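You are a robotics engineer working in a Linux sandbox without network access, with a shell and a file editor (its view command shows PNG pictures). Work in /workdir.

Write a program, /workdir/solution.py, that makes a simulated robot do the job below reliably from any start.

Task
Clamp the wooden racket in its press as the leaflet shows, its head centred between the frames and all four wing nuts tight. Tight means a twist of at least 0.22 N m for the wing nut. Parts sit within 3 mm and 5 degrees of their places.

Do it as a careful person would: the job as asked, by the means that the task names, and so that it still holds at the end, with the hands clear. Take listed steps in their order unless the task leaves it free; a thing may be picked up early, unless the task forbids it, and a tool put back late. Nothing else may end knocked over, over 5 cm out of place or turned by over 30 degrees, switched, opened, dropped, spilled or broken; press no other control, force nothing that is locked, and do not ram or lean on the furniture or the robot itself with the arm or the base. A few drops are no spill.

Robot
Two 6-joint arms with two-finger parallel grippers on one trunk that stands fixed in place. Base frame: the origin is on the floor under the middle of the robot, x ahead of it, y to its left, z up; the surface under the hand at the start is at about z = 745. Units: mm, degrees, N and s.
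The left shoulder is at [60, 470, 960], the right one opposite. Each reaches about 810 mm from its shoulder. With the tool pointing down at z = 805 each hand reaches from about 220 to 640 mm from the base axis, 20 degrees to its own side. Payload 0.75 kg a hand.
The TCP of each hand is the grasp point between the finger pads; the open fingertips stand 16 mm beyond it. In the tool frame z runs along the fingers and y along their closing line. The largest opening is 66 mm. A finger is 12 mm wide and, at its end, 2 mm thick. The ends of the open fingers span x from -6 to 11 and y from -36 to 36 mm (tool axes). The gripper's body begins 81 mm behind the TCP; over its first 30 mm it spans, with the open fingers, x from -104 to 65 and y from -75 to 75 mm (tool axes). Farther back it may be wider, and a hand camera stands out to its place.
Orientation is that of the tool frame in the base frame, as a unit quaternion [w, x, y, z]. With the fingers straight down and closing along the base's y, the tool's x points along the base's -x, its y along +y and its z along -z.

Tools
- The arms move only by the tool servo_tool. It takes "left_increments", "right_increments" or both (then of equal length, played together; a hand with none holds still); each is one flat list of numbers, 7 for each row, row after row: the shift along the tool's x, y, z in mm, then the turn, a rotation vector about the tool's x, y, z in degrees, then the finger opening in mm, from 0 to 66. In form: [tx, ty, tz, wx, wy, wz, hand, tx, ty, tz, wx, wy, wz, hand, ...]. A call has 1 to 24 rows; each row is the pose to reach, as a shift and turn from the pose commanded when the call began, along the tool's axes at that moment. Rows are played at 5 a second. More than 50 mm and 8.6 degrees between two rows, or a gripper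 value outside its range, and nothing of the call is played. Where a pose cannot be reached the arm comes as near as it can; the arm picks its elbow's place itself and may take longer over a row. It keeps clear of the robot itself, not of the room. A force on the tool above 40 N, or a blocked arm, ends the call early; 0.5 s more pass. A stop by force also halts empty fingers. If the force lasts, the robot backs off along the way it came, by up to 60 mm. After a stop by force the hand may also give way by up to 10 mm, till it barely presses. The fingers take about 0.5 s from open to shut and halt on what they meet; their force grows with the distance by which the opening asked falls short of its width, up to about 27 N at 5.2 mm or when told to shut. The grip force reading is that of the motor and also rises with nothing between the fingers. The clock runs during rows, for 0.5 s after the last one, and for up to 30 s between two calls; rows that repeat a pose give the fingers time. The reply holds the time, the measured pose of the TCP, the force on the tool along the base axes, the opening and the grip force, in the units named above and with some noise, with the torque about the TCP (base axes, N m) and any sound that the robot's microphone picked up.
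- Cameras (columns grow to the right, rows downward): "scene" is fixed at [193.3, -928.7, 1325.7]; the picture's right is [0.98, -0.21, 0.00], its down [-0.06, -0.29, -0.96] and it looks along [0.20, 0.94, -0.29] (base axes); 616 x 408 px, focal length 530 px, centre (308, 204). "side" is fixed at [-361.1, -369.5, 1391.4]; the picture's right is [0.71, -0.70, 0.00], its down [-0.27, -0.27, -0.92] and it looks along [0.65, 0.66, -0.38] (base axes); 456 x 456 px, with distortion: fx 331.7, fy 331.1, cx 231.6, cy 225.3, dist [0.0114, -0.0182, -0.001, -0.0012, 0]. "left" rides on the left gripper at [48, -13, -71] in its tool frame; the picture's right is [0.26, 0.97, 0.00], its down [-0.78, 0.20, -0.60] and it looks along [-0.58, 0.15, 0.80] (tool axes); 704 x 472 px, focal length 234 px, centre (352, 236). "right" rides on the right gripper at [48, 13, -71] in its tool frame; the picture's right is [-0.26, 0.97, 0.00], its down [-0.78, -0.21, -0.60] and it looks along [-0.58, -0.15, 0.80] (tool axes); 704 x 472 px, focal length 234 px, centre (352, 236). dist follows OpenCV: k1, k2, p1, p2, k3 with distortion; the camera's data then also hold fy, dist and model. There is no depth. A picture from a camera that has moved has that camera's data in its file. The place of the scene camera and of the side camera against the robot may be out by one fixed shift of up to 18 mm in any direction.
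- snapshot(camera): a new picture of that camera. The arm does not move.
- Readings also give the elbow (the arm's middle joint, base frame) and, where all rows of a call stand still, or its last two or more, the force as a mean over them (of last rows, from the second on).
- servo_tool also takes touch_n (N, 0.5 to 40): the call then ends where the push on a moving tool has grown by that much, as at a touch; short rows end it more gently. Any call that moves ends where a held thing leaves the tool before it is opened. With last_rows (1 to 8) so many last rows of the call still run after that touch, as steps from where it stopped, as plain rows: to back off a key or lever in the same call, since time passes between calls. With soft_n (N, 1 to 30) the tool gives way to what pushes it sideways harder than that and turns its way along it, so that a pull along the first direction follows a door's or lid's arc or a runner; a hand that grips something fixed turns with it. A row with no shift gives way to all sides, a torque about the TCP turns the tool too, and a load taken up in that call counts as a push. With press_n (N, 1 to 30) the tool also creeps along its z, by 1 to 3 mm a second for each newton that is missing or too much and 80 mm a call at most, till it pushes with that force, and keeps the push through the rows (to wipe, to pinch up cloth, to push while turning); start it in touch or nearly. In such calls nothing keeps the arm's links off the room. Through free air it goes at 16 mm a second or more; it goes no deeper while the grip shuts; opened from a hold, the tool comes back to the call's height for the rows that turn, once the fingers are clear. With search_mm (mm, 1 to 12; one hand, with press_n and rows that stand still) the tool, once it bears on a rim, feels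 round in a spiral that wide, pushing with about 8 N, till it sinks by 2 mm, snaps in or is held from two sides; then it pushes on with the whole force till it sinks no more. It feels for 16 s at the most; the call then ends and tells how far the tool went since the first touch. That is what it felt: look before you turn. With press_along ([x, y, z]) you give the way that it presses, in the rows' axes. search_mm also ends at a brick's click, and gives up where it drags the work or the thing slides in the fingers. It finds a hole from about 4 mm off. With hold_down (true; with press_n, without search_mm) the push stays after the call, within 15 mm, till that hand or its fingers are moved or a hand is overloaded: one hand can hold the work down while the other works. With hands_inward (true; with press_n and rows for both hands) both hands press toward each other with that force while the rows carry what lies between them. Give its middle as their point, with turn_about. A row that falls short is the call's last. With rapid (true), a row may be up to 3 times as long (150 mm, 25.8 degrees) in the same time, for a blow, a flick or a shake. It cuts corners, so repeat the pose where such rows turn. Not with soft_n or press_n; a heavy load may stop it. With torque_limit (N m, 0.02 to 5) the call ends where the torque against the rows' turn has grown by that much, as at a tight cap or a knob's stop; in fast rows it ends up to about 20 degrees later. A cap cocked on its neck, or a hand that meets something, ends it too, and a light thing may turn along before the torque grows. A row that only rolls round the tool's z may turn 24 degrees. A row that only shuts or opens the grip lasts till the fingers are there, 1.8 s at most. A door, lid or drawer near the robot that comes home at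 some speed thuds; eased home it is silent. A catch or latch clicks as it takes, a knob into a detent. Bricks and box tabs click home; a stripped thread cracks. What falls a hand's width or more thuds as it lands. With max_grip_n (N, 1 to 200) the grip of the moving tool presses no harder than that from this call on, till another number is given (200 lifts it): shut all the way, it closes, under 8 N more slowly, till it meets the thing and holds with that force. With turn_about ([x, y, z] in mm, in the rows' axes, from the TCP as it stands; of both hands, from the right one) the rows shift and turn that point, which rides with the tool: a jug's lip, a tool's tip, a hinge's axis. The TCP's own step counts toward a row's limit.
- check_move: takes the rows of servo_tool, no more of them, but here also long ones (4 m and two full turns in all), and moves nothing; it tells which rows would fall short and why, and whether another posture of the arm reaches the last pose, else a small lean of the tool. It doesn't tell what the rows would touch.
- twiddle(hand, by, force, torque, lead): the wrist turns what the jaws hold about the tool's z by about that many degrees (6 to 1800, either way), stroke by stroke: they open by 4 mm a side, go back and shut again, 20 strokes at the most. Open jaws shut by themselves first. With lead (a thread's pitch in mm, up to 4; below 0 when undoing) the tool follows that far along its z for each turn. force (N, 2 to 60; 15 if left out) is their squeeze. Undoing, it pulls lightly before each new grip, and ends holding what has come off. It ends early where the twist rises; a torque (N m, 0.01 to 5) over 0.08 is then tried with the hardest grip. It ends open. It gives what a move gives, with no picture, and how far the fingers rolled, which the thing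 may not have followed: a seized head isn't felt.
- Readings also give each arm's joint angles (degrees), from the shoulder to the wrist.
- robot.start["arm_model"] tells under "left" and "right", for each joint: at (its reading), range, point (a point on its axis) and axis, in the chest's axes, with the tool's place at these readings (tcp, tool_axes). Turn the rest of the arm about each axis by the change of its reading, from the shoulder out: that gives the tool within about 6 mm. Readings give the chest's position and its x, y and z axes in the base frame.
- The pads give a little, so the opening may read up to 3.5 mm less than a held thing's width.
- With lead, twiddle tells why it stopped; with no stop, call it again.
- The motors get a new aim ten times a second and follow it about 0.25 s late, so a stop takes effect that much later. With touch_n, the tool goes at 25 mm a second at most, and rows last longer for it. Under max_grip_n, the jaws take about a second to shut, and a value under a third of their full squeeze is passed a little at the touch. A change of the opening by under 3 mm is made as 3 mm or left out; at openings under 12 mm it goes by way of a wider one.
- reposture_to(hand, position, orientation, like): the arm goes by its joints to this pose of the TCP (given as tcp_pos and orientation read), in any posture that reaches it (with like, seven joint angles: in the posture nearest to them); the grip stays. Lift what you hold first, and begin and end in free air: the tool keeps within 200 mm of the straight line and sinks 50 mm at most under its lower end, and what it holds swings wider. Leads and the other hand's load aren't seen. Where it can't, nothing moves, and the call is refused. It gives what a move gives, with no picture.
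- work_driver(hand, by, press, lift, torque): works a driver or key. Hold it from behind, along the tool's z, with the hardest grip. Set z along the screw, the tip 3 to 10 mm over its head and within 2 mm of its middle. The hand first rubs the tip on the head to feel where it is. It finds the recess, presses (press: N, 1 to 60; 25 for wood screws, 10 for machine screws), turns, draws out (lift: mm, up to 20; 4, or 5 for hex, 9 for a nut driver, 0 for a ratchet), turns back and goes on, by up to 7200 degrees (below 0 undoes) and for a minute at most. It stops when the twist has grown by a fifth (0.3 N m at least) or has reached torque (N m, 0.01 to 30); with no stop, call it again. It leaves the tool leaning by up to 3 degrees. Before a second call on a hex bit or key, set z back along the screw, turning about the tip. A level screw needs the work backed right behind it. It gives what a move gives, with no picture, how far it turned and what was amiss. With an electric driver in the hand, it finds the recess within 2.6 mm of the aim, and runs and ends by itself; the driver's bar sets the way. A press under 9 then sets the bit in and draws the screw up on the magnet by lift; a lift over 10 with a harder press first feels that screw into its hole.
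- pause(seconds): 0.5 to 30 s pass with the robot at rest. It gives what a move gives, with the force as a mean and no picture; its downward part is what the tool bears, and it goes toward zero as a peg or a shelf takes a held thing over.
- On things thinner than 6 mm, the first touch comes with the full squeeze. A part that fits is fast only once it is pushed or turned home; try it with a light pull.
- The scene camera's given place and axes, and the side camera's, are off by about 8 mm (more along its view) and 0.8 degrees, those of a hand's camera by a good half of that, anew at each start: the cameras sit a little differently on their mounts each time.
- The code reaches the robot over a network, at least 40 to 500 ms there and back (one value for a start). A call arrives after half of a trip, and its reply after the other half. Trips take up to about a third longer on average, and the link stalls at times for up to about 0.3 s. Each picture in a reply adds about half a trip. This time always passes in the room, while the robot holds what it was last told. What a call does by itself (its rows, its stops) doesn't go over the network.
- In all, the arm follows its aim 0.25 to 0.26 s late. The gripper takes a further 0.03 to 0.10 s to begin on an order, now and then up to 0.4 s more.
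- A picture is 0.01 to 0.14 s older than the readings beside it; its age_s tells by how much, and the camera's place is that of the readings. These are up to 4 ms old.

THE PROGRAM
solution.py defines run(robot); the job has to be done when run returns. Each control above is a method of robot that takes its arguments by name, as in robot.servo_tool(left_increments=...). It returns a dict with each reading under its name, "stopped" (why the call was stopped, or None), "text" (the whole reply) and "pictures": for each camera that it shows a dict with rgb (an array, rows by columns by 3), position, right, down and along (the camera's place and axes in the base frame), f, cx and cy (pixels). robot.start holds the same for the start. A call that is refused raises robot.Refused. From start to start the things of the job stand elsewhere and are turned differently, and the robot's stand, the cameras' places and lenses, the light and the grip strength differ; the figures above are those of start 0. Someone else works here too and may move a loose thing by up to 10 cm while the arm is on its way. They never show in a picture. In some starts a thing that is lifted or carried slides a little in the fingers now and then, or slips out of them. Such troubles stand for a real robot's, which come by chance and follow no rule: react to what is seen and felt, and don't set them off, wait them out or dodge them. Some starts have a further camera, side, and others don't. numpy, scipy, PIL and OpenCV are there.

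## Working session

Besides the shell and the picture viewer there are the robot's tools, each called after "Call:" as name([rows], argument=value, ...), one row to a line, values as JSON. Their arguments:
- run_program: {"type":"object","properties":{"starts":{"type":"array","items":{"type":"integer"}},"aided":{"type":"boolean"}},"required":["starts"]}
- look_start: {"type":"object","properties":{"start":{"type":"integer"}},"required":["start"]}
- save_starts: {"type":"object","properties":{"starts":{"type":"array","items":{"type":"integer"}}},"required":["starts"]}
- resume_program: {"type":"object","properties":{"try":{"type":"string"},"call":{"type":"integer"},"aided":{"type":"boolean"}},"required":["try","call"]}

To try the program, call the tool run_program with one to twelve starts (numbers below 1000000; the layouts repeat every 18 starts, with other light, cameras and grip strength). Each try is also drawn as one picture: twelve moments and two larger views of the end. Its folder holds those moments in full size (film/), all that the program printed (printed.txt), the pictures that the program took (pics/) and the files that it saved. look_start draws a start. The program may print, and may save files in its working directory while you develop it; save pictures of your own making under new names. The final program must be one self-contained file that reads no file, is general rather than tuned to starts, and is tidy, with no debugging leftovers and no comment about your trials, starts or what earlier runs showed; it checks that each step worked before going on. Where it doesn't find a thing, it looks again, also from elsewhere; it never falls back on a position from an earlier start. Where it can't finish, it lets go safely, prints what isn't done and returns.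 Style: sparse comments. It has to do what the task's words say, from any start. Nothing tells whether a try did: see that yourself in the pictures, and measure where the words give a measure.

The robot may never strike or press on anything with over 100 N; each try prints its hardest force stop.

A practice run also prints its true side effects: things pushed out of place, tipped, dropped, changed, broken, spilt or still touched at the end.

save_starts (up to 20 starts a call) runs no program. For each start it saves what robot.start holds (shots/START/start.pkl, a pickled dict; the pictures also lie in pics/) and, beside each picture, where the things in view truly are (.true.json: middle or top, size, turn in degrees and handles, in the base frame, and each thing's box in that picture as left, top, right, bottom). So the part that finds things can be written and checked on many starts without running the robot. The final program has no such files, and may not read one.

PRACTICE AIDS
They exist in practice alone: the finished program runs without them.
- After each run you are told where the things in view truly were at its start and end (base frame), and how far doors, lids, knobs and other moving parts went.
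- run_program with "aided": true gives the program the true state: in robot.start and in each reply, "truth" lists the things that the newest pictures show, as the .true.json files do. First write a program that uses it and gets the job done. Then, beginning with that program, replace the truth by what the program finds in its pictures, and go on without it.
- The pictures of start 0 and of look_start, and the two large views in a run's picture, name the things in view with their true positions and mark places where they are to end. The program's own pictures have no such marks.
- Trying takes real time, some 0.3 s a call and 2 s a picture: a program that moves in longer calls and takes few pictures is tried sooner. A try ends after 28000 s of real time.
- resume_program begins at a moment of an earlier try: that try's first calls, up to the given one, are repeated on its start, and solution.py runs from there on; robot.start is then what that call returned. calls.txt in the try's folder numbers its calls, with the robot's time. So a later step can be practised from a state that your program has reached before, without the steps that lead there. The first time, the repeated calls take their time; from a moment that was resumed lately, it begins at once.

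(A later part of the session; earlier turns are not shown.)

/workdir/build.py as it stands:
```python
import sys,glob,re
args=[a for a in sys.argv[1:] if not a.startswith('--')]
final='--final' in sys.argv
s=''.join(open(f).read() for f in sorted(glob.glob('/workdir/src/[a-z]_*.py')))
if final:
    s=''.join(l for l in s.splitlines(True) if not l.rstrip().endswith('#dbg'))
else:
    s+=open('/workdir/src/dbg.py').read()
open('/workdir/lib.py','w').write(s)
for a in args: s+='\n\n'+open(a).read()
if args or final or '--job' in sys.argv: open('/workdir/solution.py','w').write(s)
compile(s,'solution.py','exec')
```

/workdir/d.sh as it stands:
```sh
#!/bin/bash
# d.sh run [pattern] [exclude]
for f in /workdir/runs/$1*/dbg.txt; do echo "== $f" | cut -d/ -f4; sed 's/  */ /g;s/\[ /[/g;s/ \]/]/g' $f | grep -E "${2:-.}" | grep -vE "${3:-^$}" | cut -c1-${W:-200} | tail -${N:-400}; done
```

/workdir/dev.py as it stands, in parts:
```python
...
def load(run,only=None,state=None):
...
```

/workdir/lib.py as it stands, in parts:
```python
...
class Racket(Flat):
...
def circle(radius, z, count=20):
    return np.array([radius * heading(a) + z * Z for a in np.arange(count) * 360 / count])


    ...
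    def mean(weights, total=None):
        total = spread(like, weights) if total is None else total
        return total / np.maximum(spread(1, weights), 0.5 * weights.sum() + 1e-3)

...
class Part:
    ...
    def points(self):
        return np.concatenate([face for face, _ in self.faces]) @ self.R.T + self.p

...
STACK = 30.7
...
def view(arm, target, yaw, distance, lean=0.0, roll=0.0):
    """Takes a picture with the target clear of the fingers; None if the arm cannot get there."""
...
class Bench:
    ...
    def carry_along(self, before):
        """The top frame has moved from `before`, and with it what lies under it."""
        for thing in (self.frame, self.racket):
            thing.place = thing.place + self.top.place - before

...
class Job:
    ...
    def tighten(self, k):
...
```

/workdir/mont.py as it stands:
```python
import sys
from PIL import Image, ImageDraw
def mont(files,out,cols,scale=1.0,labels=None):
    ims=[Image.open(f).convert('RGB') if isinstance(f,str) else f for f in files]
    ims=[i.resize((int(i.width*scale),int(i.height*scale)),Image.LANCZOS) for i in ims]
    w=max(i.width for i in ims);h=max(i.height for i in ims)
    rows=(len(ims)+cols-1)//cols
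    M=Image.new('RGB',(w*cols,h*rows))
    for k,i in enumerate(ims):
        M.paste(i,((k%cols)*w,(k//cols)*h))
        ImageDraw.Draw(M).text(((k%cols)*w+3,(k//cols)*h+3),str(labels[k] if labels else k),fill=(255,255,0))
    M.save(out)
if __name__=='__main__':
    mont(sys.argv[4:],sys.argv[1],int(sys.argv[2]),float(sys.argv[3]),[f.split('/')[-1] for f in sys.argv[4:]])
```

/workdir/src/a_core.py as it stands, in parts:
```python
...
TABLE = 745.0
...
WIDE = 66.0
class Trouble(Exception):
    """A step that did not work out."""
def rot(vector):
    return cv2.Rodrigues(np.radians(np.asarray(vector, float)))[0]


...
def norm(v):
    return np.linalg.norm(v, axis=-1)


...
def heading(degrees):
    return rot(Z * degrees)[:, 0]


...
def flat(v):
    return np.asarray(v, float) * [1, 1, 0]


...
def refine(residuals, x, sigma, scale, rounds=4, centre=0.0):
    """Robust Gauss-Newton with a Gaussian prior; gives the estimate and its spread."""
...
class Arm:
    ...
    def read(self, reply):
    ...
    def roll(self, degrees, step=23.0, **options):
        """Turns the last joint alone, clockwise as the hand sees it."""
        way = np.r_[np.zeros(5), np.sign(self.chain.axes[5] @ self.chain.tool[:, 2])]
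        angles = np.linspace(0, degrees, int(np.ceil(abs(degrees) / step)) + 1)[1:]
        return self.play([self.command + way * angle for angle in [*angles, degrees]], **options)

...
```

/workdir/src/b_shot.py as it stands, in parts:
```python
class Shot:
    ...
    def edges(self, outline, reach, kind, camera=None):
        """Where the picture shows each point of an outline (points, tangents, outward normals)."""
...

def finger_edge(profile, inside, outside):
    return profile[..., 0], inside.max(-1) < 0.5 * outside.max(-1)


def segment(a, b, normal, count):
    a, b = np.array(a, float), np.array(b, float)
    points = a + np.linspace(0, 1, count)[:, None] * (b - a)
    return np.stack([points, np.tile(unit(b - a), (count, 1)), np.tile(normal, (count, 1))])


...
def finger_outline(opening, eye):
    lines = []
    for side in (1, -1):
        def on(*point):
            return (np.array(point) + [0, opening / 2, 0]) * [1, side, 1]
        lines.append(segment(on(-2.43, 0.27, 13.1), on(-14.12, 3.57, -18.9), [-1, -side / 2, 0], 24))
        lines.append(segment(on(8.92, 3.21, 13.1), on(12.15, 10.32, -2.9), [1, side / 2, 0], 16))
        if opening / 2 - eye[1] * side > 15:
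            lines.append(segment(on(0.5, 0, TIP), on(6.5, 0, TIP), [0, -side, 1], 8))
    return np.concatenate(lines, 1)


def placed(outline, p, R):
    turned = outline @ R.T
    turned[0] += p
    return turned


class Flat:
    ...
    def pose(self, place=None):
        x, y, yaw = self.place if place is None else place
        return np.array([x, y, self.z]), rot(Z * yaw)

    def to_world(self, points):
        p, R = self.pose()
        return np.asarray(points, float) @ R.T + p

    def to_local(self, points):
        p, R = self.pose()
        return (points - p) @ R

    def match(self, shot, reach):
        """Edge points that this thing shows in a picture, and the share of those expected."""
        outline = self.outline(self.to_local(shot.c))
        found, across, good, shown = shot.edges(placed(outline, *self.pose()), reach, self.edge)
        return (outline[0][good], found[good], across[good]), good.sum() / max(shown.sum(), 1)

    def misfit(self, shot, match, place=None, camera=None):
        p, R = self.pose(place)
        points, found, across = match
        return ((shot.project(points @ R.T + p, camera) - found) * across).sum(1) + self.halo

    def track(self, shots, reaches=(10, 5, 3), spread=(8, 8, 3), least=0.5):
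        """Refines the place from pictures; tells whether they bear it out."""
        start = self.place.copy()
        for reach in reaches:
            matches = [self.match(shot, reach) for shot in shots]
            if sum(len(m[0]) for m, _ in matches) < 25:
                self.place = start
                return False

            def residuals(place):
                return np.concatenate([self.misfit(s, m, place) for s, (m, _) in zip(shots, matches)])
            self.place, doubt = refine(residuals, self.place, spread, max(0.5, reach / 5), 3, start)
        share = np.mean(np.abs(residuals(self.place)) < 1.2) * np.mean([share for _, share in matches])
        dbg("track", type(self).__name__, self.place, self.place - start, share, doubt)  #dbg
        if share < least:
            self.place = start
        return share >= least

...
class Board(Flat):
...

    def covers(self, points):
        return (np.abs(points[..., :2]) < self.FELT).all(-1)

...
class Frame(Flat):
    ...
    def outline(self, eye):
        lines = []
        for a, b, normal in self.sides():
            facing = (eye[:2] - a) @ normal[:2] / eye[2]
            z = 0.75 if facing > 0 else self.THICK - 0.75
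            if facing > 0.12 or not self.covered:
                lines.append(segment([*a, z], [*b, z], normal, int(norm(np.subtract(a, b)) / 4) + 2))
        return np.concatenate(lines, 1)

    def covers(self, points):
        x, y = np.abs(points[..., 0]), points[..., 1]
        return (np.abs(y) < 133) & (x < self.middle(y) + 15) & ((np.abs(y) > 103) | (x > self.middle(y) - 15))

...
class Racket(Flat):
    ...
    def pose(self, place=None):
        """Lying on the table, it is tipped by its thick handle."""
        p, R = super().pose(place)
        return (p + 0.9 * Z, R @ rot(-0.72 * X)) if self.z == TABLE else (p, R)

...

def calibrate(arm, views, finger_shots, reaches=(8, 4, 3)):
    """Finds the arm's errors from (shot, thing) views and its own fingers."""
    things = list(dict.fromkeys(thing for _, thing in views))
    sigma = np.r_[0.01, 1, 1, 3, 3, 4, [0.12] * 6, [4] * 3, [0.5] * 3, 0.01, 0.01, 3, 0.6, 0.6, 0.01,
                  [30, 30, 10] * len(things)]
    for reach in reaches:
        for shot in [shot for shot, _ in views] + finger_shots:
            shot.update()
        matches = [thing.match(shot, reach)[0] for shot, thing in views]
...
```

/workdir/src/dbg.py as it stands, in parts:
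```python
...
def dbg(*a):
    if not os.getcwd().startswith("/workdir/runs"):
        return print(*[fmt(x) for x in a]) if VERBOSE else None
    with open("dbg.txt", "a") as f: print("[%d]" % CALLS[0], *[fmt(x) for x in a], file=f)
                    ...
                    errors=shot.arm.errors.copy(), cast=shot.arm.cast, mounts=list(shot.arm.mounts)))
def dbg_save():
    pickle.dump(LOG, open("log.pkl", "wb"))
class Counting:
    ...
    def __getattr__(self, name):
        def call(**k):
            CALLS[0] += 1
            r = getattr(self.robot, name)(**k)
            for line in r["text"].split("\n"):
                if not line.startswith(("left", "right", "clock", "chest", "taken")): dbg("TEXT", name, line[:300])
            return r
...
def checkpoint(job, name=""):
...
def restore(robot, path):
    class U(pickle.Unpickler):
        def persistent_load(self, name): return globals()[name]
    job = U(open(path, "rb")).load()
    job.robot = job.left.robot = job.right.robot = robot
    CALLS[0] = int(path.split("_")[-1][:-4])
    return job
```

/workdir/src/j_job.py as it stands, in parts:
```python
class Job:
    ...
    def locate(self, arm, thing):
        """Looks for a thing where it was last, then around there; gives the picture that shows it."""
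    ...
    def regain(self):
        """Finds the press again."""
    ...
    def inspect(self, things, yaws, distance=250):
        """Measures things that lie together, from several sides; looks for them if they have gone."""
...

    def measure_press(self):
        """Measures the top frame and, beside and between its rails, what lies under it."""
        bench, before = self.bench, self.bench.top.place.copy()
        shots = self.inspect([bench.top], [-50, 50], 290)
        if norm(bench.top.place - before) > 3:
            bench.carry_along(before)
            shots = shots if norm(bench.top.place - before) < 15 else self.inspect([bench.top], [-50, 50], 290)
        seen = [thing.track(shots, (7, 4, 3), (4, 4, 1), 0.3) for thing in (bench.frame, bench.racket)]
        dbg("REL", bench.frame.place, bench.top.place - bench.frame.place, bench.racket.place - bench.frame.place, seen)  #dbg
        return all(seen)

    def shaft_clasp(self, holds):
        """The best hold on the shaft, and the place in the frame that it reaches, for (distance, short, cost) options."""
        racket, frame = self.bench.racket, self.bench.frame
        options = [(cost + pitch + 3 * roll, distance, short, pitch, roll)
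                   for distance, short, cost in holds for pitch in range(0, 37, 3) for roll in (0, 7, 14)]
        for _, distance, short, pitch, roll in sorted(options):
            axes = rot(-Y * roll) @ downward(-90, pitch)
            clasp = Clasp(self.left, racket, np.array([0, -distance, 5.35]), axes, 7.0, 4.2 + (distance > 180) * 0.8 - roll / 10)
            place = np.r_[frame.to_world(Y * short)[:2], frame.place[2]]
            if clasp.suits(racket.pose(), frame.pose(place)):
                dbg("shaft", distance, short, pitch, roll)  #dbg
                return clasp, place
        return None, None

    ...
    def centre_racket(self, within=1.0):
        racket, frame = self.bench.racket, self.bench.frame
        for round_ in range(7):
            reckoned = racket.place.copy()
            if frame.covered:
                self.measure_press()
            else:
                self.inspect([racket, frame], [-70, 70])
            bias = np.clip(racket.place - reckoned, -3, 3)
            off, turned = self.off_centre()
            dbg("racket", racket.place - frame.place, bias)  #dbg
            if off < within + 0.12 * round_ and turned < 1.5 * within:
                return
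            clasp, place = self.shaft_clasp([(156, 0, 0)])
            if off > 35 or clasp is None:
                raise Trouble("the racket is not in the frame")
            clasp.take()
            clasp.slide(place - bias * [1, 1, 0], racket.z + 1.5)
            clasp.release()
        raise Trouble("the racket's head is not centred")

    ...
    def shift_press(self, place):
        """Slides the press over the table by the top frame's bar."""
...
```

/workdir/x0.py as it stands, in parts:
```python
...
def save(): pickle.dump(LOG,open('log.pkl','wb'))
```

View /workdir/v/a.png

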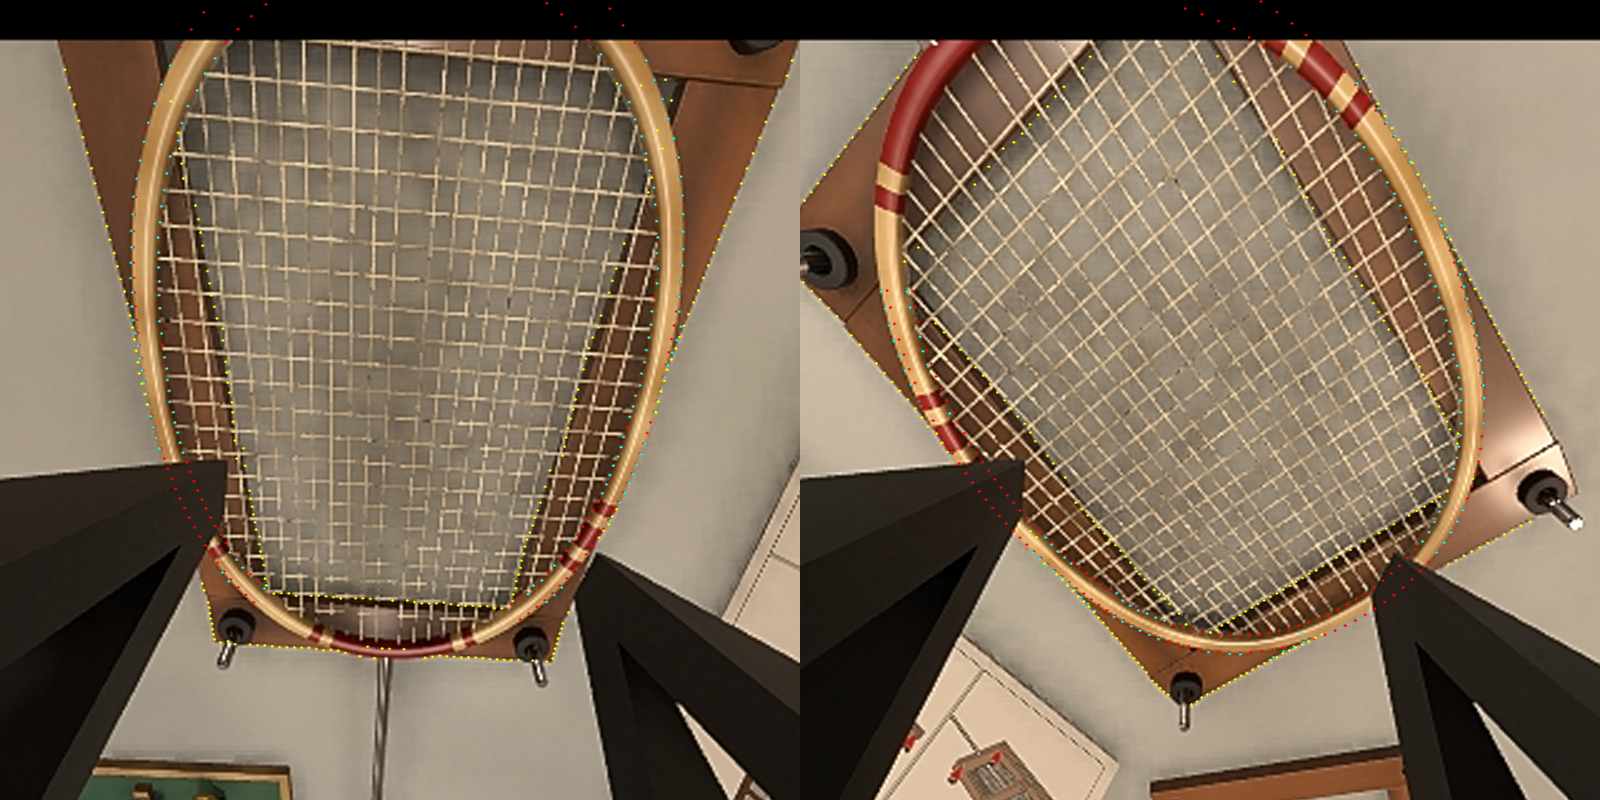

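```bash
cd /workdir && python3 - <<'EOF'
p='src/b_shot.py'; s=open(p).read()
s=s.replace("spread=(8, 8, 3), least=0.5):","spread=(8, 8, 3)):").replace("if share < least:","if share < 0.5:").replace("return share >= least","return share >= 0.5")
s=s.replace('''            if facing > 0.12 or not self.covered:
''','''            if not self.covered or (facing > 0.12 and normal[:2] @ a > 0):
''')
s=s.replace('''def calibrate(arm''','''def together(things, shots, reaches=(7, 4, 3, 3)):
    """Places things that lie on one another, letting each camera be a little off; tells whether all of them show."""
    eyes, count = [shot.c for shot in shots], len(things)
    x = start = np.concatenate([thing.place for thing in things] + [np.zeros(3)] * len(shots))
    sigma = [6, 6, 2] * count + [1.5] * 3 * len(shots)

    def misfits(x):
        x = x.reshape(-1, 3)
        return [np.concatenate([thing.misfit(shot, match, place, (eye + shift, shot.C))
                                for shot, (match, _), eye, shift in zip(shots, row, eyes, x[count:])])
                for thing, row, place in zip(things, matches, x)]
    for reach in reaches:
        matches = [[thing.match(shot, reach) for shot in shots] for thing in things]
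        x, doubt = refine(lambda x: np.concatenate(misfits(x)), x, sigma, max(0.5, reach / 5), 3, start)
        for thing, place in zip(things, x.reshape(-1, 3)):
            thing.place = place
        for shot, eye, shift in zip(shots, eyes, x.reshape(-1, 3)[count:]):
            shot.c = eye + shift
    shares = [(np.abs(r) < 1.2).sum() / max(len(r), 40) * np.mean([share for _, share in row])
              for r, row in zip(misfits(x), matches)]
    dbg("together", np.array(shares), x[3 * count:], [len(r) for r in misfits(x)])  #dbg
    return min(shares) > 0.3


def calibrate(arm''')
open(p,'w').write(s)

p='src/j_job.py'; s=open(p).read()
a=s.index('    def measure_press(self):'); b=s.index('    def shaft_clasp(self')
s=s[:a]+'''    def measure_press(self):
        """Measures the frames and the racket against one another, from the side and from the wide end."""
        left, bench = self.left, self.bench
        things = [bench.top] * bench.frame.covered + [bench.frame, bench.racket]
        left.grip = WIDE
        for lean in (12, 16, 8):
            before, middle = things[0].place.copy(), bench.frame.to_world(20 * Z)
            shots = [view(left, middle, before[2] + yaw, 320, lean) for yaw in (0, -90)]
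            if all(shots) and things[0].track(shots, (12, 6, 3)):
                if bench.frame.covered:
                    bench.carry_along(before)
                elif not bench.racket.track(shots, (12, 6, 3)):
                    self.locate(left, bench.racket)
                if together(things, shots):
                    dbg_rel(bench)  #dbg
                    return
            else:
                self.regain()
        raise Trouble("the racket does not show in the press")

'''+s[b:]
s=s.replace('''            if frame.covered:
                self.measure_press()
            else:
                self.inspect([racket, frame], [-70, 70])
''','''            self.measure_press()
''')
open(p,'w').write(s)
p='src/dbg.py'; s=open(p).read()
s=s.replace('''            for line in r["text"]''','''            for t in r.get("truth") or []: TRUTH[t["name"]] = t
            for line in r["text"]''')
s=s.replace('''def dbg_save''','''TRUTH = {}
def dbg_rel(b):
    f = b.frame; R = rot(Z * f.place[2]); out = ["REL", f.place, "racket", (b.racket.place - f.place) @ R]
    if f.covered: out += ["top", (b.top.place - f.place) @ R]
    if "wooden racket" in TRUTH and "studded press frame" in TRUTH:
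        c = lambda n: flat(TRUTH[n]["centre"]) - flat(TRUTH["studded press frame"]["centre"])
        out += ["TRUE", ((c("wooden racket") + rot(Z * b.racket.place[2]) @ Y * 204.7) @ R)[:2]]
        if f.covered and "top press frame" in TRUTH: out += [(c("top press frame") @ R)[:2]]
    dbg(*out)
def dbg_save''')
open(p,'w').write(s)
EOF
cat > e6.py <<'EOF'
def run(robot):
    robot=Counting(robot)
    job=restore(robot,'/workdir/runs/023_start4/state_634.pkl'); L=job.left; b=job.bench; job.in_hand=None
    try:
        job.rise={k:Z*(46-STACK-1.5) for k in range(4)}; b.racket.cover=b.top; b.top.z+=1; b.racket.z+=1; job.slid=np.zeros(3)
        job.measure_press(); job.measure_press()
        job.centre_racket(0.8)
        job.shift_press(b.frame.place+[0,40,0])
        job.centre_racket(0.8)
        job.shift_press(b.frame.place+[0,-40,0])
        job.centre_racket(0.8)
        checkpoint(job,'x')
    except Exception:
        dbg(traceback.format_exc()); checkpoint(job,'fail')
    finally: dbg_save()
EOF
python3 build.py e6.py
```

```text
(no output)
```

Call:
resume_program(try="023_start4", call=634, aided=true)

```text
start 4: the program ran to its end; ended at 1118 s after 5 calls; force stops 0; side effects: none; picture: runs/028_start4/film.png
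truly, at the start (base frame, mm): studded press frame middle [481.0, 209.0, 768.0], turned -91.0 degrees; wooden racket middle [333.0, 327.0, 756.0], turned -91.0 degrees; top press frame middle [632.0, 547.0, 759.0], turned -114.0 degrees; black spacer middle [284.0, -79.0, 759.0], turned 46.0 degrees; steel washer middle [326.0, -61.0, 763.0], turned 90.0 degrees; black spacer middle [428.0, -219.0, 755.0], turned -98.0 degrees; steel washer middle [326.0, -117.0, 763.0], turned 90.0 degrees; black spacer middle [427.0, -114.0, 754.0], turned -79.0 degrees; steel washer middle [326.0, -173.0, 763.0], turned 90.0 degrees; black spacer middle [278.0, -117.0, 759.0], turned 7.0 degrees; steel washer middle [326.0, -229.0, 763.0], turned 90.0 degrees; wing nut middle [369.0, -57.0, 761.0], turned -101.0 degrees; wing nut middle [384.0, -117.0, 764.0], turned -180.0 degrees; wing nut middle [384.0, -173.0, 764.0], turned -180.0 degrees; wing nut middle [384.0, -229.0, 764.0], turned -180.0 degrees; fittings board middle [326.0, -145.0, 753.0], turned -90.0 degrees
truly, at the end (base frame, mm): studded press frame middle [456.0, 277.0, 768.0], turned -91.0 degrees; wooden racket middle [455.0, 69.0, 760.0], turned -90.0 degrees; top press frame middle [455.0, 277.0, 780.0], turned -91.0 degrees; steel washer middle [556.0, 393.0, 777.0], turned 170.0 degrees; steel washer middle [360.0, 396.0, 777.0], turned 120.0 degrees; steel washer middle [532.0, 157.0, 777.0], turned 128.0 degrees; steel washer middle [377.0, 159.0, 777.0], turned 118.0 degrees; wing nut middle [368.0, -59.0, 761.0], turned -101.0 degrees; wing nut middle [384.0, -117.0, 764.0], turned -180.0 degrees; wing nut middle [384.0, -173.0, 764.0], turned -180.0 degrees; wing nut middle [384.0, -229.0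, 764.0], turned -180.0 degrees; red scrap tray middle [491.0, -475.0, 759.0], turned -90.0 degrees; white butt cap middle [471.0, -589.0, 760.0], turned -90.0 degrees; fittings board middle [326.0, -145.0, 753.0], turned -90.0 degrees; press leaflet middle [754.0, 147.0, 878.0], turned -91.0 degrees
```

```bash
cd /workdir && ./d.sh 028 | tail -12
```

```text
 if together(things, shots):
 ~~~~~~~~^^^^^^^^^^^^^^^
 File "solution.py", line 726, in together
 matches = [[thing.match(shot, reach) for shot in shots] for thing in things]
 ~~~~~~~~~~~^^^^^^^^^^^^^
 File "solution.py", line 492, in match
 outline = self.outline(self.to_local(shot.c))
 File "solution.py", line 612, in outline
 return np.concatenate(lines, 1)
 ~~~~~~~~~~~~~~^^^^^^^^^^
ValueError: need at least one array to concatenate
[639] CHECKPOINT fail clock 1117.90 cpu 0.36
```

```bash
cd /workdir && python3 - <<'EOF'
p='src/b_shot.py'; s=open(p).read()
a=s.index('''        lines = []
        for a, b, normal in self.sides():'''); b=s.index('''    def covers(self, points):
        x, y = np.abs(points[..., 0]), points[..., 1]''')
s=s[:a]+'''        sides = [((eye[:2] - a) @ normal[:2] / eye[2], a, b, normal) for a, b, normal in self.sides()]
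        if self.covered:
            sides = sorted((side for side in sides if side[3][:2] @ side[1] > 0), key=lambda side: -side[0])
            sides = sides[:1] + [side for side in sides[1:] if side[0] > 0.2]
        lines = []
        for facing, a, b, normal in sides:
            z = 0.75 if facing > 0 else self.THICK - 0.75
            lines.append(segment([*a, z], [*b, z], normal, int(norm(np.subtract(a, b)) / 4) + 2))
        return np.concatenate(lines, 1)

'''+s[b:]
open(p,'w').write(s)
p='src/j_job.py'; s=open(p).read()
s=s.replace("for lean in (12, 16, 8):","for lean in (19, 22, 17):")
s=s.replace("shots = [view(left, middle, before[2] + yaw, 320, lean) for yaw in (0, -90)]","shots = [view(left, middle - 35 * heading(yaw), yaw, 320, lean) for yaw in bench.frame.place[2] + [0, -90]]")
s=s.replace("for yaw in bench.frame.place[2] + [0, -90]]","for yaw in bench.frame.place[2] - np.array([0, 90])]")
open(p,'w').write(s)
EOF
python3 build.py e6.py
```

```text
(no output)
```

Call:
resume_program(try="023_start4", call=634, aided=true)

```text
start 4: the program ran to its end; ended at 1275 s after 82 calls; force stops 0; side effects: none; picture: runs/029_start4/film.png
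truly, at the start (base frame, mm): studded press frame middle [481.0, 209.0, 768.0], turned -91.0 degrees; wooden racket middle [333.0, 327.0, 756.0], turned -91.0 degrees; top press frame middle [632.0, 547.0, 759.0], turned -114.0 degrees; black spacer middle [284.0, -79.0, 759.0], turned 46.0 degrees; steel washer middle [326.0, -61.0, 763.0], turned 90.0 degrees; black spacer middle [428.0, -219.0, 755.0], turned -98.0 degrees; steel washer middle [326.0, -117.0, 763.0], turned 90.0 degrees; black spacer middle [427.0, -114.0, 754.0], turned -79.0 degrees; steel washer middle [326.0, -173.0, 763.0], turned 90.0 degrees; black spacer middle [278.0, -117.0, 759.0], turned 7.0 degrees; steel washer middle [326.0, -229.0, 763.0], turned 90.0 degrees; wing nut middle [369.0, -57.0, 761.0], turned -101.0 degrees; wing nut middle [384.0, -117.0, 764.0], turned -180.0 degrees; wing nut middle [384.0, -173.0, 764.0], turned -180.0 degrees; wing nut middle [384.0, -229.0, 764.0], turned -180.0 degrees; fittings board middle [326.0, -145.0, 753.0], turned -90.0 degrees
truly, at the end (base frame, mm): studded press frame middle [456.0, 277.0, 768.0], turned -91.0 degrees; wooden racket middle [451.0, 73.0, 760.0], turned -91.0 degrees; top press frame middle [455.0, 276.0, 780.0], turned -91.0 degrees; steel washer middle [555.0, 393.0, 777.0], turned 171.0 degrees; steel washer middle [360.0, 396.0, 777.0], turned 124.0 degrees; steel washer middle [531.0, 158.0, 777.0], turned 129.0 degrees; steel washer middle [377.0, 160.0, 777.0], turned 119.0 degrees; wing nut middle [368.0, -59.0, 761.0], turned -101.0 degrees; wing nut middle [384.0, -117.0, 764.0], turned -180.0 degrees; wing nut middle [384.0, -173.0, 764.0], turned -180.0 degrees; wing nut middle [384.0, -229.0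, 764.0], turned -180.0 degrees; red scrap tray middle [491.0, -475.0, 759.0], turned -90.0 degrees; fittings board middle [326.0, -145.0, 753.0], turned -90.0 degrees; press leaflet middle [754.0, 147.0, 878.0], turned -91.0 degrees
```

```bash
cd /workdir && ./d.sh 029 'REL|together|slide|\] racket|rror|TROU|TEXT' | tail -40
```

```text
029_start4
[639] together [0.58 0.97 0.47] [-0.37 -0.17 1.18 0.13 0.37 2.04] (461 121 86)
[639] REL [456.58 277.76 -0.61] racket [1.46 -2.74 1.7] top [-0.71 0.03 -0.27] TRUE [-4.86 -3.39] [-1. -0.01]
[643] together [0.58 0.96 0.49] [-0.3 -0.38 1.32 0.18 0.45 1.98] (459 119 87)
[643] REL [456.7 277.73 -0.6] racket [1.58 -2.61 1.97] top [-0.66 -0.07 -0.29] TRUE [-5.86 -3.42] [-1. -0.01]
[647] together [0.57 0.95 0.48] [-0.3 -0.17 1.19 0.18 0.27 1.56] (464 121 83)
[647] REL [456.65 277.86 -0.63] racket [1.65 -2.73 2.3] top [-0.79 0.08 -0.27] TRUE [-6.93 -3.46] [-1. -0.01]
[647] racket [1.62 -2.74 2.3] [0.02 0.01 0.3]
[653] slide [0.27 1.17 0.11]
[654] slide [0.37 1.17 0.11]
[655] slide [0.37 1.07 0.11]
[656] slide [0.37 1.37 0.11]
[657] slide [1.1 0.64 0.11]
[664] together [0.57 0.98 0.44] [-0.37 -0.23 1.22 0.17 0.39 1.83] (460 121 78)
[664] REL [456.25 278.49 -0.79] racket [0.92 -0.85 1.44] top [-0.6 0.52 -0.13] TRUE [-5.3 -0.39] [-1.03 1.99]
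[664] racket [0.91 -0.86 1.44] [1.63 0.42 1.39]
[670] slide [-0.38 -0.07 -0.05]
[677] together [0.59 0.95 0.43] [-0.31 -0.72 1.49 0.11 0.77 2.03] (466 120 78)
[677] REL [456.7 278.98 -0.62] racket [-0.27 -0.82 -0.35] top [-0.77 -0.48 -0.21] TRUE [-1.52 0.65] [-1.02 1.99]
[677] racket [-0.28 -0.82 -0.35] [1.41 0.03 -0.23]
[683] slide [-0.04 5.96 0.54]
[684] slide [-0.13 2.22 0.43]
[685] slide [0.48 0.92 0.31]
[686] slide [0.69 0.13 0.2]
[693] together [0.56 0.98 0.51] [-0.29 -0.18 1.31 0.09 0.36 1.91] (449 120 86)
[693] REL [456.9 316.87 -0.89] racket [0.01 -0.52 0.73] top [-1.27 0.63 -0.03] TRUE [-5.44 -0.38] [-2.02 0.97]
[697] together [0.57 0.99 0.49] [-0.38 -0.11 1.25 0.3 0.22 1.7] (454 123 89)
[697] REL [456.87 316.66 -0.89] racket [-0.25 -0.63 0.17] top [-1.18 0.77 -0.04] TRUE [-3.4 -0.37] [-2.02 0.97]
[697] racket [-0.25 -0.63 0.17] [-0.29 -0.31 -0.57]
[703] slide [-3.15 -9.67 -0.71]
[704] slide [-1.17 -1.95 -0.48]
[705] slide [-0.03 0.34 -0.25]
[712] together [0.57 0.95 0.35] [-0.13 -0.43 1.37 0.04 0.15 1.7] (448 118 56)
[712] REL [457.3 278.2 -0.72] racket [-0.19 -0.04 0.19] top [-0.69 -2.18 -0.02] TRUE [-3.13 0.65] [-0.99 -1.01]
[716] together [0.58 0.97 0.48] [-0.26 -0.2 1.25 0.13 0.29 1.4] (452 119 72)
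[716] REL [457.25 278.35 -0.71] racket [-0.03 -0.38 0.62] top [-0.81 -2.14 -0.04] TRUE [-4.7 0.64] [-0.99 -1.01]
[716] racket [-0.03 -0.38 0.62] [0.1 -0.2 0.44]
```

```bash
cd /workdir && cat > an20.py <<'EOF'
from dev import *
lib.VERBOSE=True
job,shots=load('029',only=range(713,717))
b=job.bench; print(list(shots))
together([b.top,b.frame,b.racket],list(shots.values()))
W=Image.new('RGB',(1408,1888//2))
for i,(n,s) in enumerate(shots.items()):
    im=cv2.resize(s.raw,None,fx=2,fy=2,interpolation=cv2.INTER_CUBIC)
    for t,c in ((b.top,(255,255,0)),(b.frame,(0,255,0)),(b.racket,(0,255,255))):
        for u in t.match(s,3)[0][1]: cv2.circle(im,tuple(np.int32((u*2+.5)*16)),14,c,-1,cv2.LINE_AA,4)
    W.paste(Image.fromarray(im[:620,(250,300)[i]:(1408,1100)[i]]),(0,0)) if i==0 else None
    Image.fromarray(im[:760,(250,350)[i]:(1408,1050)[i]]).save(f'v/b{i}.png')
W=Image.new('RGB',(1158+700,760)); W.paste(Image.open('v/b0.png'),(0,0)); W.paste(Image.open('v/b1.png'),(1158,0)); W.save('v/a.png')
EOF
python3 an20.py
```

```text
[714, 716]
together [0.58 0.97 0.47] [-0.19 -0.24  1.23  0.17  0.25  1.41] (453 119 72)
```

View /workdir/v/a.png

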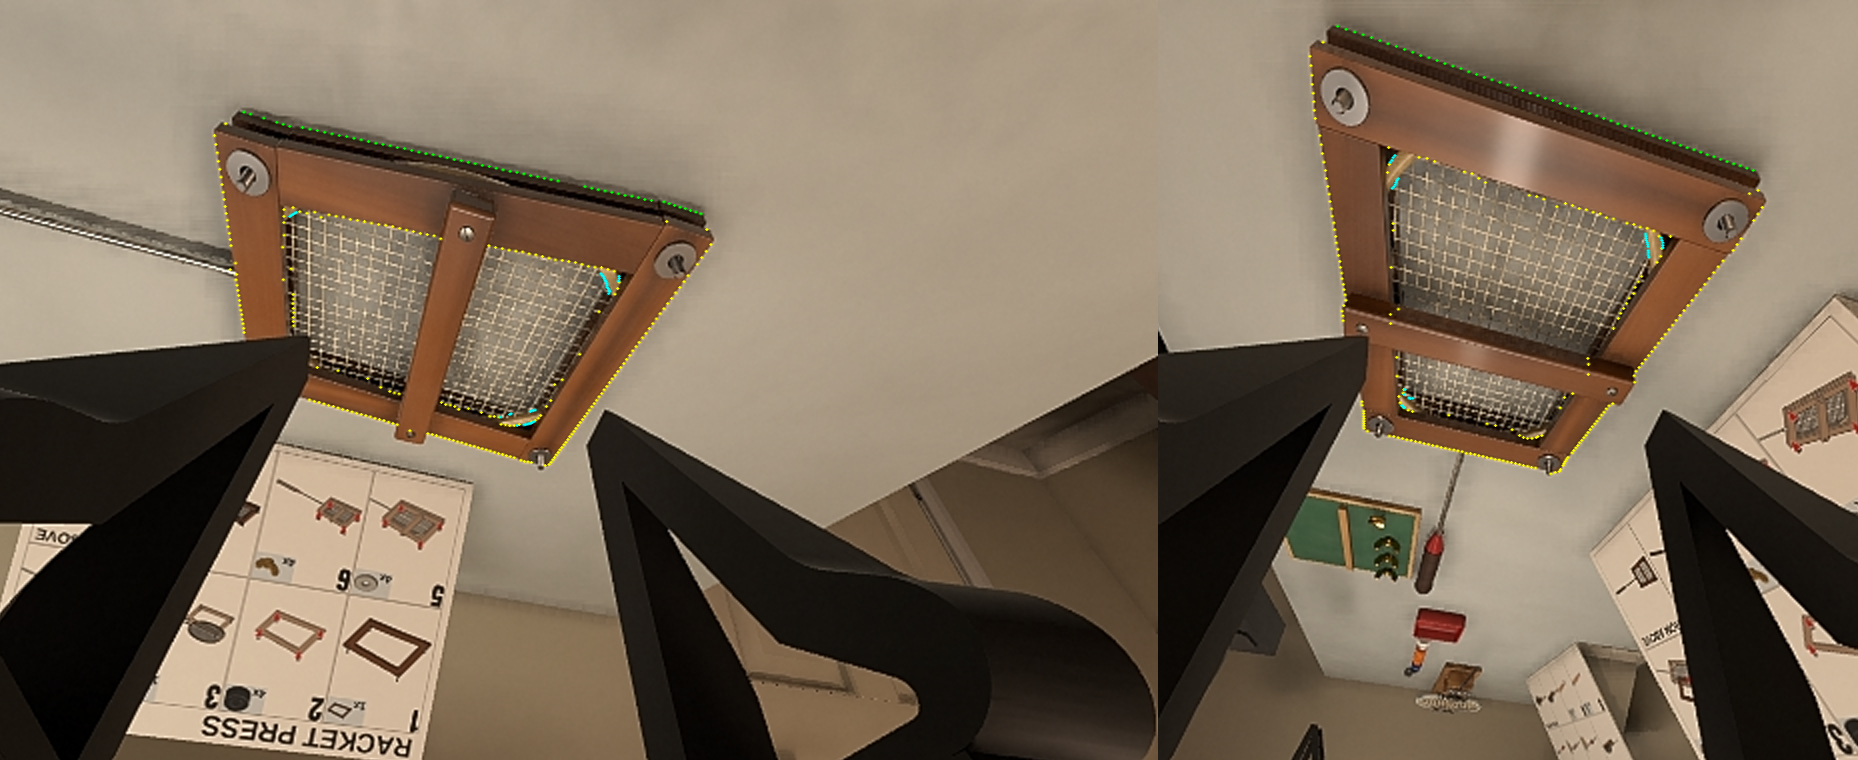

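```bash
cd /workdir && python3 - <<'EOF'
p='src/b_shot.py'; s=open(p).read()
s=s.replace("finger_edge","dark_edge")
s=s.replace('''    def covers(self, points):
        return np.abs(norm(points[..., :2]) - self.radius''','''    def match(self, shot, reach):
        """Seen from beyond its tip, the handle adds to the rim."""
        rim, share = super().match(shot, reach)
        if abs(self.to_local(shot.c)[0]) > 60 or self.z == TABLE:
            return rim, share
        handle = np.concatenate([segment([s * 13.5, -410, 5.35], [s * 13.5, -520, 5.35], X * s, 10) for s in (1, -1)], 1)
        found, across, good, _ = shot.edges(placed(handle, *self.pose()), reach + 2, dark_edge)
        good &= np.roll(good, 10)
        return [np.concatenate([a, b[good]]) for a, b in zip(rim, (handle[0], found, across))], share

    def covers(self, points):
        return np.abs(norm(points[..., :2]) - self.radius''')
open(p,'w').write(s)
EOF
python3 build.py; cat > an20.py <<'EOF'
from dev import *
lib.VERBOSE=False
job,shots=load('029')
b=job.bench; S=list(shots.items())
for (n,a),(m,c) in zip(S[::2],S[1::2]):
    b.frame.place=np.array([456.7,317 if 685<m<700 else 278,-.7]); b.top.place=b.frame.place+0; b.racket.place=b.frame.place+0
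    together([b.top,b.frame,b.racket],[a,c])
    mt,_=b.racket.match(c,3); r=b.racket.misfit(c,mt); h=mt[0][:,1]<-300
    print(m,b.racket.place-b.frame.place,h.sum(),np.median(r[h&(mt[0][:,0]>0)]).round(2),np.median(r[h&(mt[0][:,0]<0)]).round(2), b.racket.to_world(-204.7*Y)[:2]-b.frame.place[:2])
EOF
python3 an20.py
```

```text
639 [ 0.66 -2.78  0.46] 16 0.06 0.05 [   0.13 -207.48]
643 [ 0.65 -2.61  0.46] 10 0.1 0.09 [   0.15 -207.31]
647 [ 0.56 -2.76  0.45] 14 0.06 0.03 [  -0.07 -207.46]
664 [ 0.1  -0.83  0.07] 16 0.09 0.04 [  -2.48 -205.52]
677 [-0.37 -0.8  -0.4 ] 10 0.06 0.04 [  -4.03 -205.47]
693 [-0.69 -0.49 -0.41] 18 0.0 0.01 [  -5.31 -205.14]
697 [-0.58 -0.58 -0.41] 18 0.01 -0.0 [  -5.24 -205.23]
712 [-0.43  0.1  -0.46] 8 0.07 0.0 [  -4.63 -204.56]
716 [-0.57 -0.18 -0.44] 8 0.04 -0.07 [  -4.67 -204.84]
```

```bash
cd /workdir
cat > e6.py <<'EOF'
def run(robot):
    robot=Counting(robot)
    job=restore(robot,'/workdir/runs/027_start4/state_1381.pkl'); L=job.left; b=job.bench; job.in_hand=None
    try:
        for k,way,n in ((0,-2.5,30),(2,-2.5,30),(1,2.5,45)):
            def wind():
                o=[]
                for i in range(n):
                    L.roll(way); o.append('%d:%.2f/%d'%(L.q[5],L.twist,L.opening))
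                    if L.twist>1.3: break
                dbg('W',k,*o); return True
            job.wind=wind; job.tighten(k)
        del job.wind
        checkpoint(job,'x')
    except Exception:
        dbg(traceback.format_exc())
    finally: dbg_save()
EOF
python3 build.py e6.py
```

```text
(no output)
```

Call:
resume_program(try="027_start4", call=1381)

```text
start 4: the program ran to its end; ended at 2408 s after 44 calls; force stops 0; side effects: pr washer0 is still touched; picture: runs/030_start4/film.png
truly, at the start (base frame, mm): studded press frame middle [481.0, 209.0, 768.0], turned -91.0 degrees; wooden racket middle [333.0, 327.0, 756.0], turned -91.0 degrees; top press frame middle [632.0, 547.0, 759.0], turned -114.0 degrees; black spacer middle [284.0, -79.0, 759.0], turned 46.0 degrees; steel washer middle [326.0, -61.0, 763.0], turned 90.0 degrees; black spacer middle [428.0, -219.0, 755.0], turned -98.0 degrees; steel washer middle [326.0, -117.0, 763.0], turned 90.0 degrees; black spacer middle [427.0, -114.0, 754.0], turned -79.0 degrees; steel washer middle [326.0, -173.0, 763.0], turned 90.0 degrees; black spacer middle [278.0, -117.0, 759.0], turned 7.0 degrees; steel washer middle [326.0, -229.0, 763.0], turned 90.0 degrees; wing nut middle [369.0, -57.0, 761.0], turned -101.0 degrees; wing nut middle [384.0, -117.0, 764.0], turned -180.0 degrees; wing nut middle [384.0, -173.0, 764.0], turned -180.0 degrees; wing nut middle [384.0, -229.0, 764.0], turned -180.0 degrees; fittings board middle [326.0, -145.0, 753.0], turned -90.0 degrees
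truly, at the end (base frame, mm): studded press frame middle [464.0, 286.0, 768.0], turned -91.0 degrees; wooden racket middle [463.0, 78.0, 760.0], turned -91.0 degrees; top press frame middle [464.0, 286.0, 780.0], turned -92.0 degrees; steel washer middle [565.0, 403.0, 777.0], turned 159.0 degrees; steel washer middle [369.0, 407.0, 777.0], turned 117.0 degrees; steel washer middle [538.0, 166.0, 777.0], turned 127.0 degrees; steel washer middle [384.0, 171.0, 777.0], turned 116.0 degrees; wing nut middle [385.0, 170.0, 789.0], turned -124.0 degrees; wing nut middle [565.0, 402.0, 788.0], turned 130.0 degrees; wing nut middle [369.0, 406.0, 788.0], turned 170.0 degrees; wing nut middle [539.0, 166.0, 789.0], turned -162.0 degrees; red scrap tray middle [491.0, -475.0, 759.0], turned -90.0 degrees; press leaflet middle [754.0, 147.0, 878.0], turned -91.0 degrees; fittings board middle [326.0, -145.0, 753.0], turned -90.0 degrees
```

```bash
cd /workdir && W=600 ./d.sh 030 | tail -12
```

```text
 ~~~~~~~~~~~^^^
 File "solution.py", line 1663, in tighten
 left.go(left.p + 45 * Z)
 ~~~~~~~^^^^^^^^^^^^^^^^^
 File "solution.py", line 284, in go
 stopped = self.move(p, R, step, **options)
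 File "solution.py", line 281, in move
 return self.follow(self.line(np.asarray(p, float), self.R if R is None else R, step), **options)
 ~~~~~~~~~^^^^^^^^^^^^^^^^^^^^^^^^^^^^^^^^^^^^^^^^^^^^^^^^^^^^^^^^
 File "solution.py", line 267, in line
 raise Trouble(f"the {self.side} hand cannot reach {np.round(p)}")
<run_path>.Trouble: the left hand cannot reach [562. 391. 839.]
```

```bash
cd /workdir && W=600 ./d.sh 030 '\] W|TEXT'; sed -i 's/for k,way,n in ((0,-2.5,30),(2,-2.5,30),(1,2.5,45)):/for k,way,n in ((1,2.5,45),(0,-2.5,26),(2,-2.5,26)):/; s/                o=\[\]/                o=[]\n                if way<0: L.fingers(CLEAR); L.roll(180); L.fingers(0,2)/' e6.py; python3 build.py e6.py
```

```text
030_start4
[1423] W 0 116:-0.14/13 118:-0.14/13 121:-0.12/13 124:-0.09/13 126:-0.09/13 128:-0.16/13 131:-0.13/13 133:-0.24/13 135:-0.21/13 138:-0.21/13 141:-0.21/13 143:-0.29/13 144:-0.34/13 147:-0.42/13 149:-0.47/14 151:-0.50/14 153:-0.65/14 155:-0.66/14 157:-0.68/14 161:-0.65/14 163:-0.56/14 165:-0.61/14 168:-0.60/14 171:-0.54/14 171:-0.59/14 171:-0.52/14 172:-0.58/14 172:-0.50/14 172:-0.50/14 172:-0.50/14
```

Call:
resume_program(try="027_start4", call=1381)

```text
start 4: the program ran to its end; ended at 2499 s after 116 calls; force stops 0; side effects: none; picture: runs/031_start4/film.png
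truly, at the start (base frame, mm): studded press frame middle [481.0, 209.0, 768.0], turned -91.0 degrees; wooden racket middle [333.0, 327.0, 756.0], turned -91.0 degrees; top press frame middle [632.0, 547.0, 759.0], turned -114.0 degrees; black spacer middle [284.0, -79.0, 759.0], turned 46.0 degrees; steel washer middle [326.0, -61.0, 763.0], turned 90.0 degrees; black spacer middle [428.0, -219.0, 755.0], turned -98.0 degrees; steel washer middle [326.0, -117.0, 763.0], turned 90.0 degrees; black spacer middle [427.0, -114.0, 754.0], turned -79.0 degrees; steel washer middle [326.0, -173.0, 763.0], turned 90.0 degrees; black spacer middle [278.0, -117.0, 759.0], turned 7.0 degrees; steel washer middle [326.0, -229.0, 763.0], turned 90.0 degrees; wing nut middle [369.0, -57.0, 761.0], turned -101.0 degrees; wing nut middle [384.0, -117.0, 764.0], turned -180.0 degrees; wing nut middle [384.0, -173.0, 764.0], turned -180.0 degrees; wing nut middle [384.0, -229.0, 764.0], turned -180.0 degrees; fittings board middle [326.0, -145.0, 753.0], turned -90.0 degrees
truly, at the end (base frame, mm): studded press frame middle [485.0, 260.0, 768.0], turned -82.0 degrees; wooden racket middle [518.0, 55.0, 760.0], turned -81.0 degrees; top press frame middle [485.0, 260.0, 780.0], turned -82.0 degrees; steel washer middle [564.0, 391.0, 777.0], turned 169.0 degrees; steel washer middle [577.0, 154.0, 777.0], turned 137.0 degrees; steel washer middle [425.0, 133.0, 777.0], turned 126.0 degrees; wing nut middle [426.0, 132.0, 789.0], turned -114.0 degrees; wing nut middle [564.0, 391.0, 788.0], turned 137.0 degrees; wing nut middle [370.0, 362.0, 788.0], turned 112.0 degrees; wing nut middle [578.0, 154.0, 789.0], turned -152.0 degrees; press leaflet middle [754.0, 147.0, 878.0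], turned -91.0 degrees; red scrap tray middle [491.0, -475.0, 759.0], turned -90.0 degrees; fittings board middle [324.0, -145.0, 753.0], turned -91.0 degrees
```

```bash
cd /workdir && W=700 ./d.sh 031 '\] W|TEXT|sighted|rror'
```

```text
031_start4
[1385] sighted [0.57 5.33 -2.9] 1.30
[1438] W 1 1:0.20/13 -1:0.10/13 -3:0.13/13 -6:0.07/13 -8:0.10/13 -11:0.13/13 -13:0.14/13 -15:0.14/13 -18:0.20/13 -20:0.18/13 -23:0.21/13 -26:0.15/13 -28:0.15/13 -30:0.21/13 -32:0.31/13 -34:0.46/13 -35:0.53/13 -38:0.50/13 -41:0.51/13 -43:0.53/13 -45:0.62/13 -48:0.65/13 -50:0.61/13 -52:0.62/13 -55:0.66/13 -57:0.65/13 -60:0.68/13 -62:0.75/13 -64:0.74/13 -67:0.76/13 -69:0.75/13 -71:0.75/13 -74:0.77/13 -76:0.80/13 -79:0.80/13 -81:0.80/13 -83:0.83/13 -86:0.80/13 -88:0.87/13 -90:0.89/13 -93:0.92/13 -95:0.92/13 -98:0.96/13 -100:0.95/13 -103:1.00/13
[1446] sighted [4.34 0.36 -3.21] 1.52
[1483] W 0 -67:-0.19/13 -64:-0.12/13 -62:-0.09/13 -59:-0.11/13 -56:-0.11/13 -54:-0.08/13 -52:-0.08/13 -49:-0.14/13 -47:-0.19/13 -45:-0.20/13 -42:-0.24/13 -41:-0.30/13 -39:-0.39/13 -36:-0.48/13 -34:-0.42/13 -32:-0.46/13 -29:-0.43/13 -27:-0.53/13 -26:-0.70/13 -24:-0.78/13 -18:-0.31/13 -17:-0.55/13 -16:-0.69/13 -14:-0.84/13 -8:-0.36/13 -7:-0.51/13
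[1497] sighted [1.57 0.83 -1.52] 0.32
```

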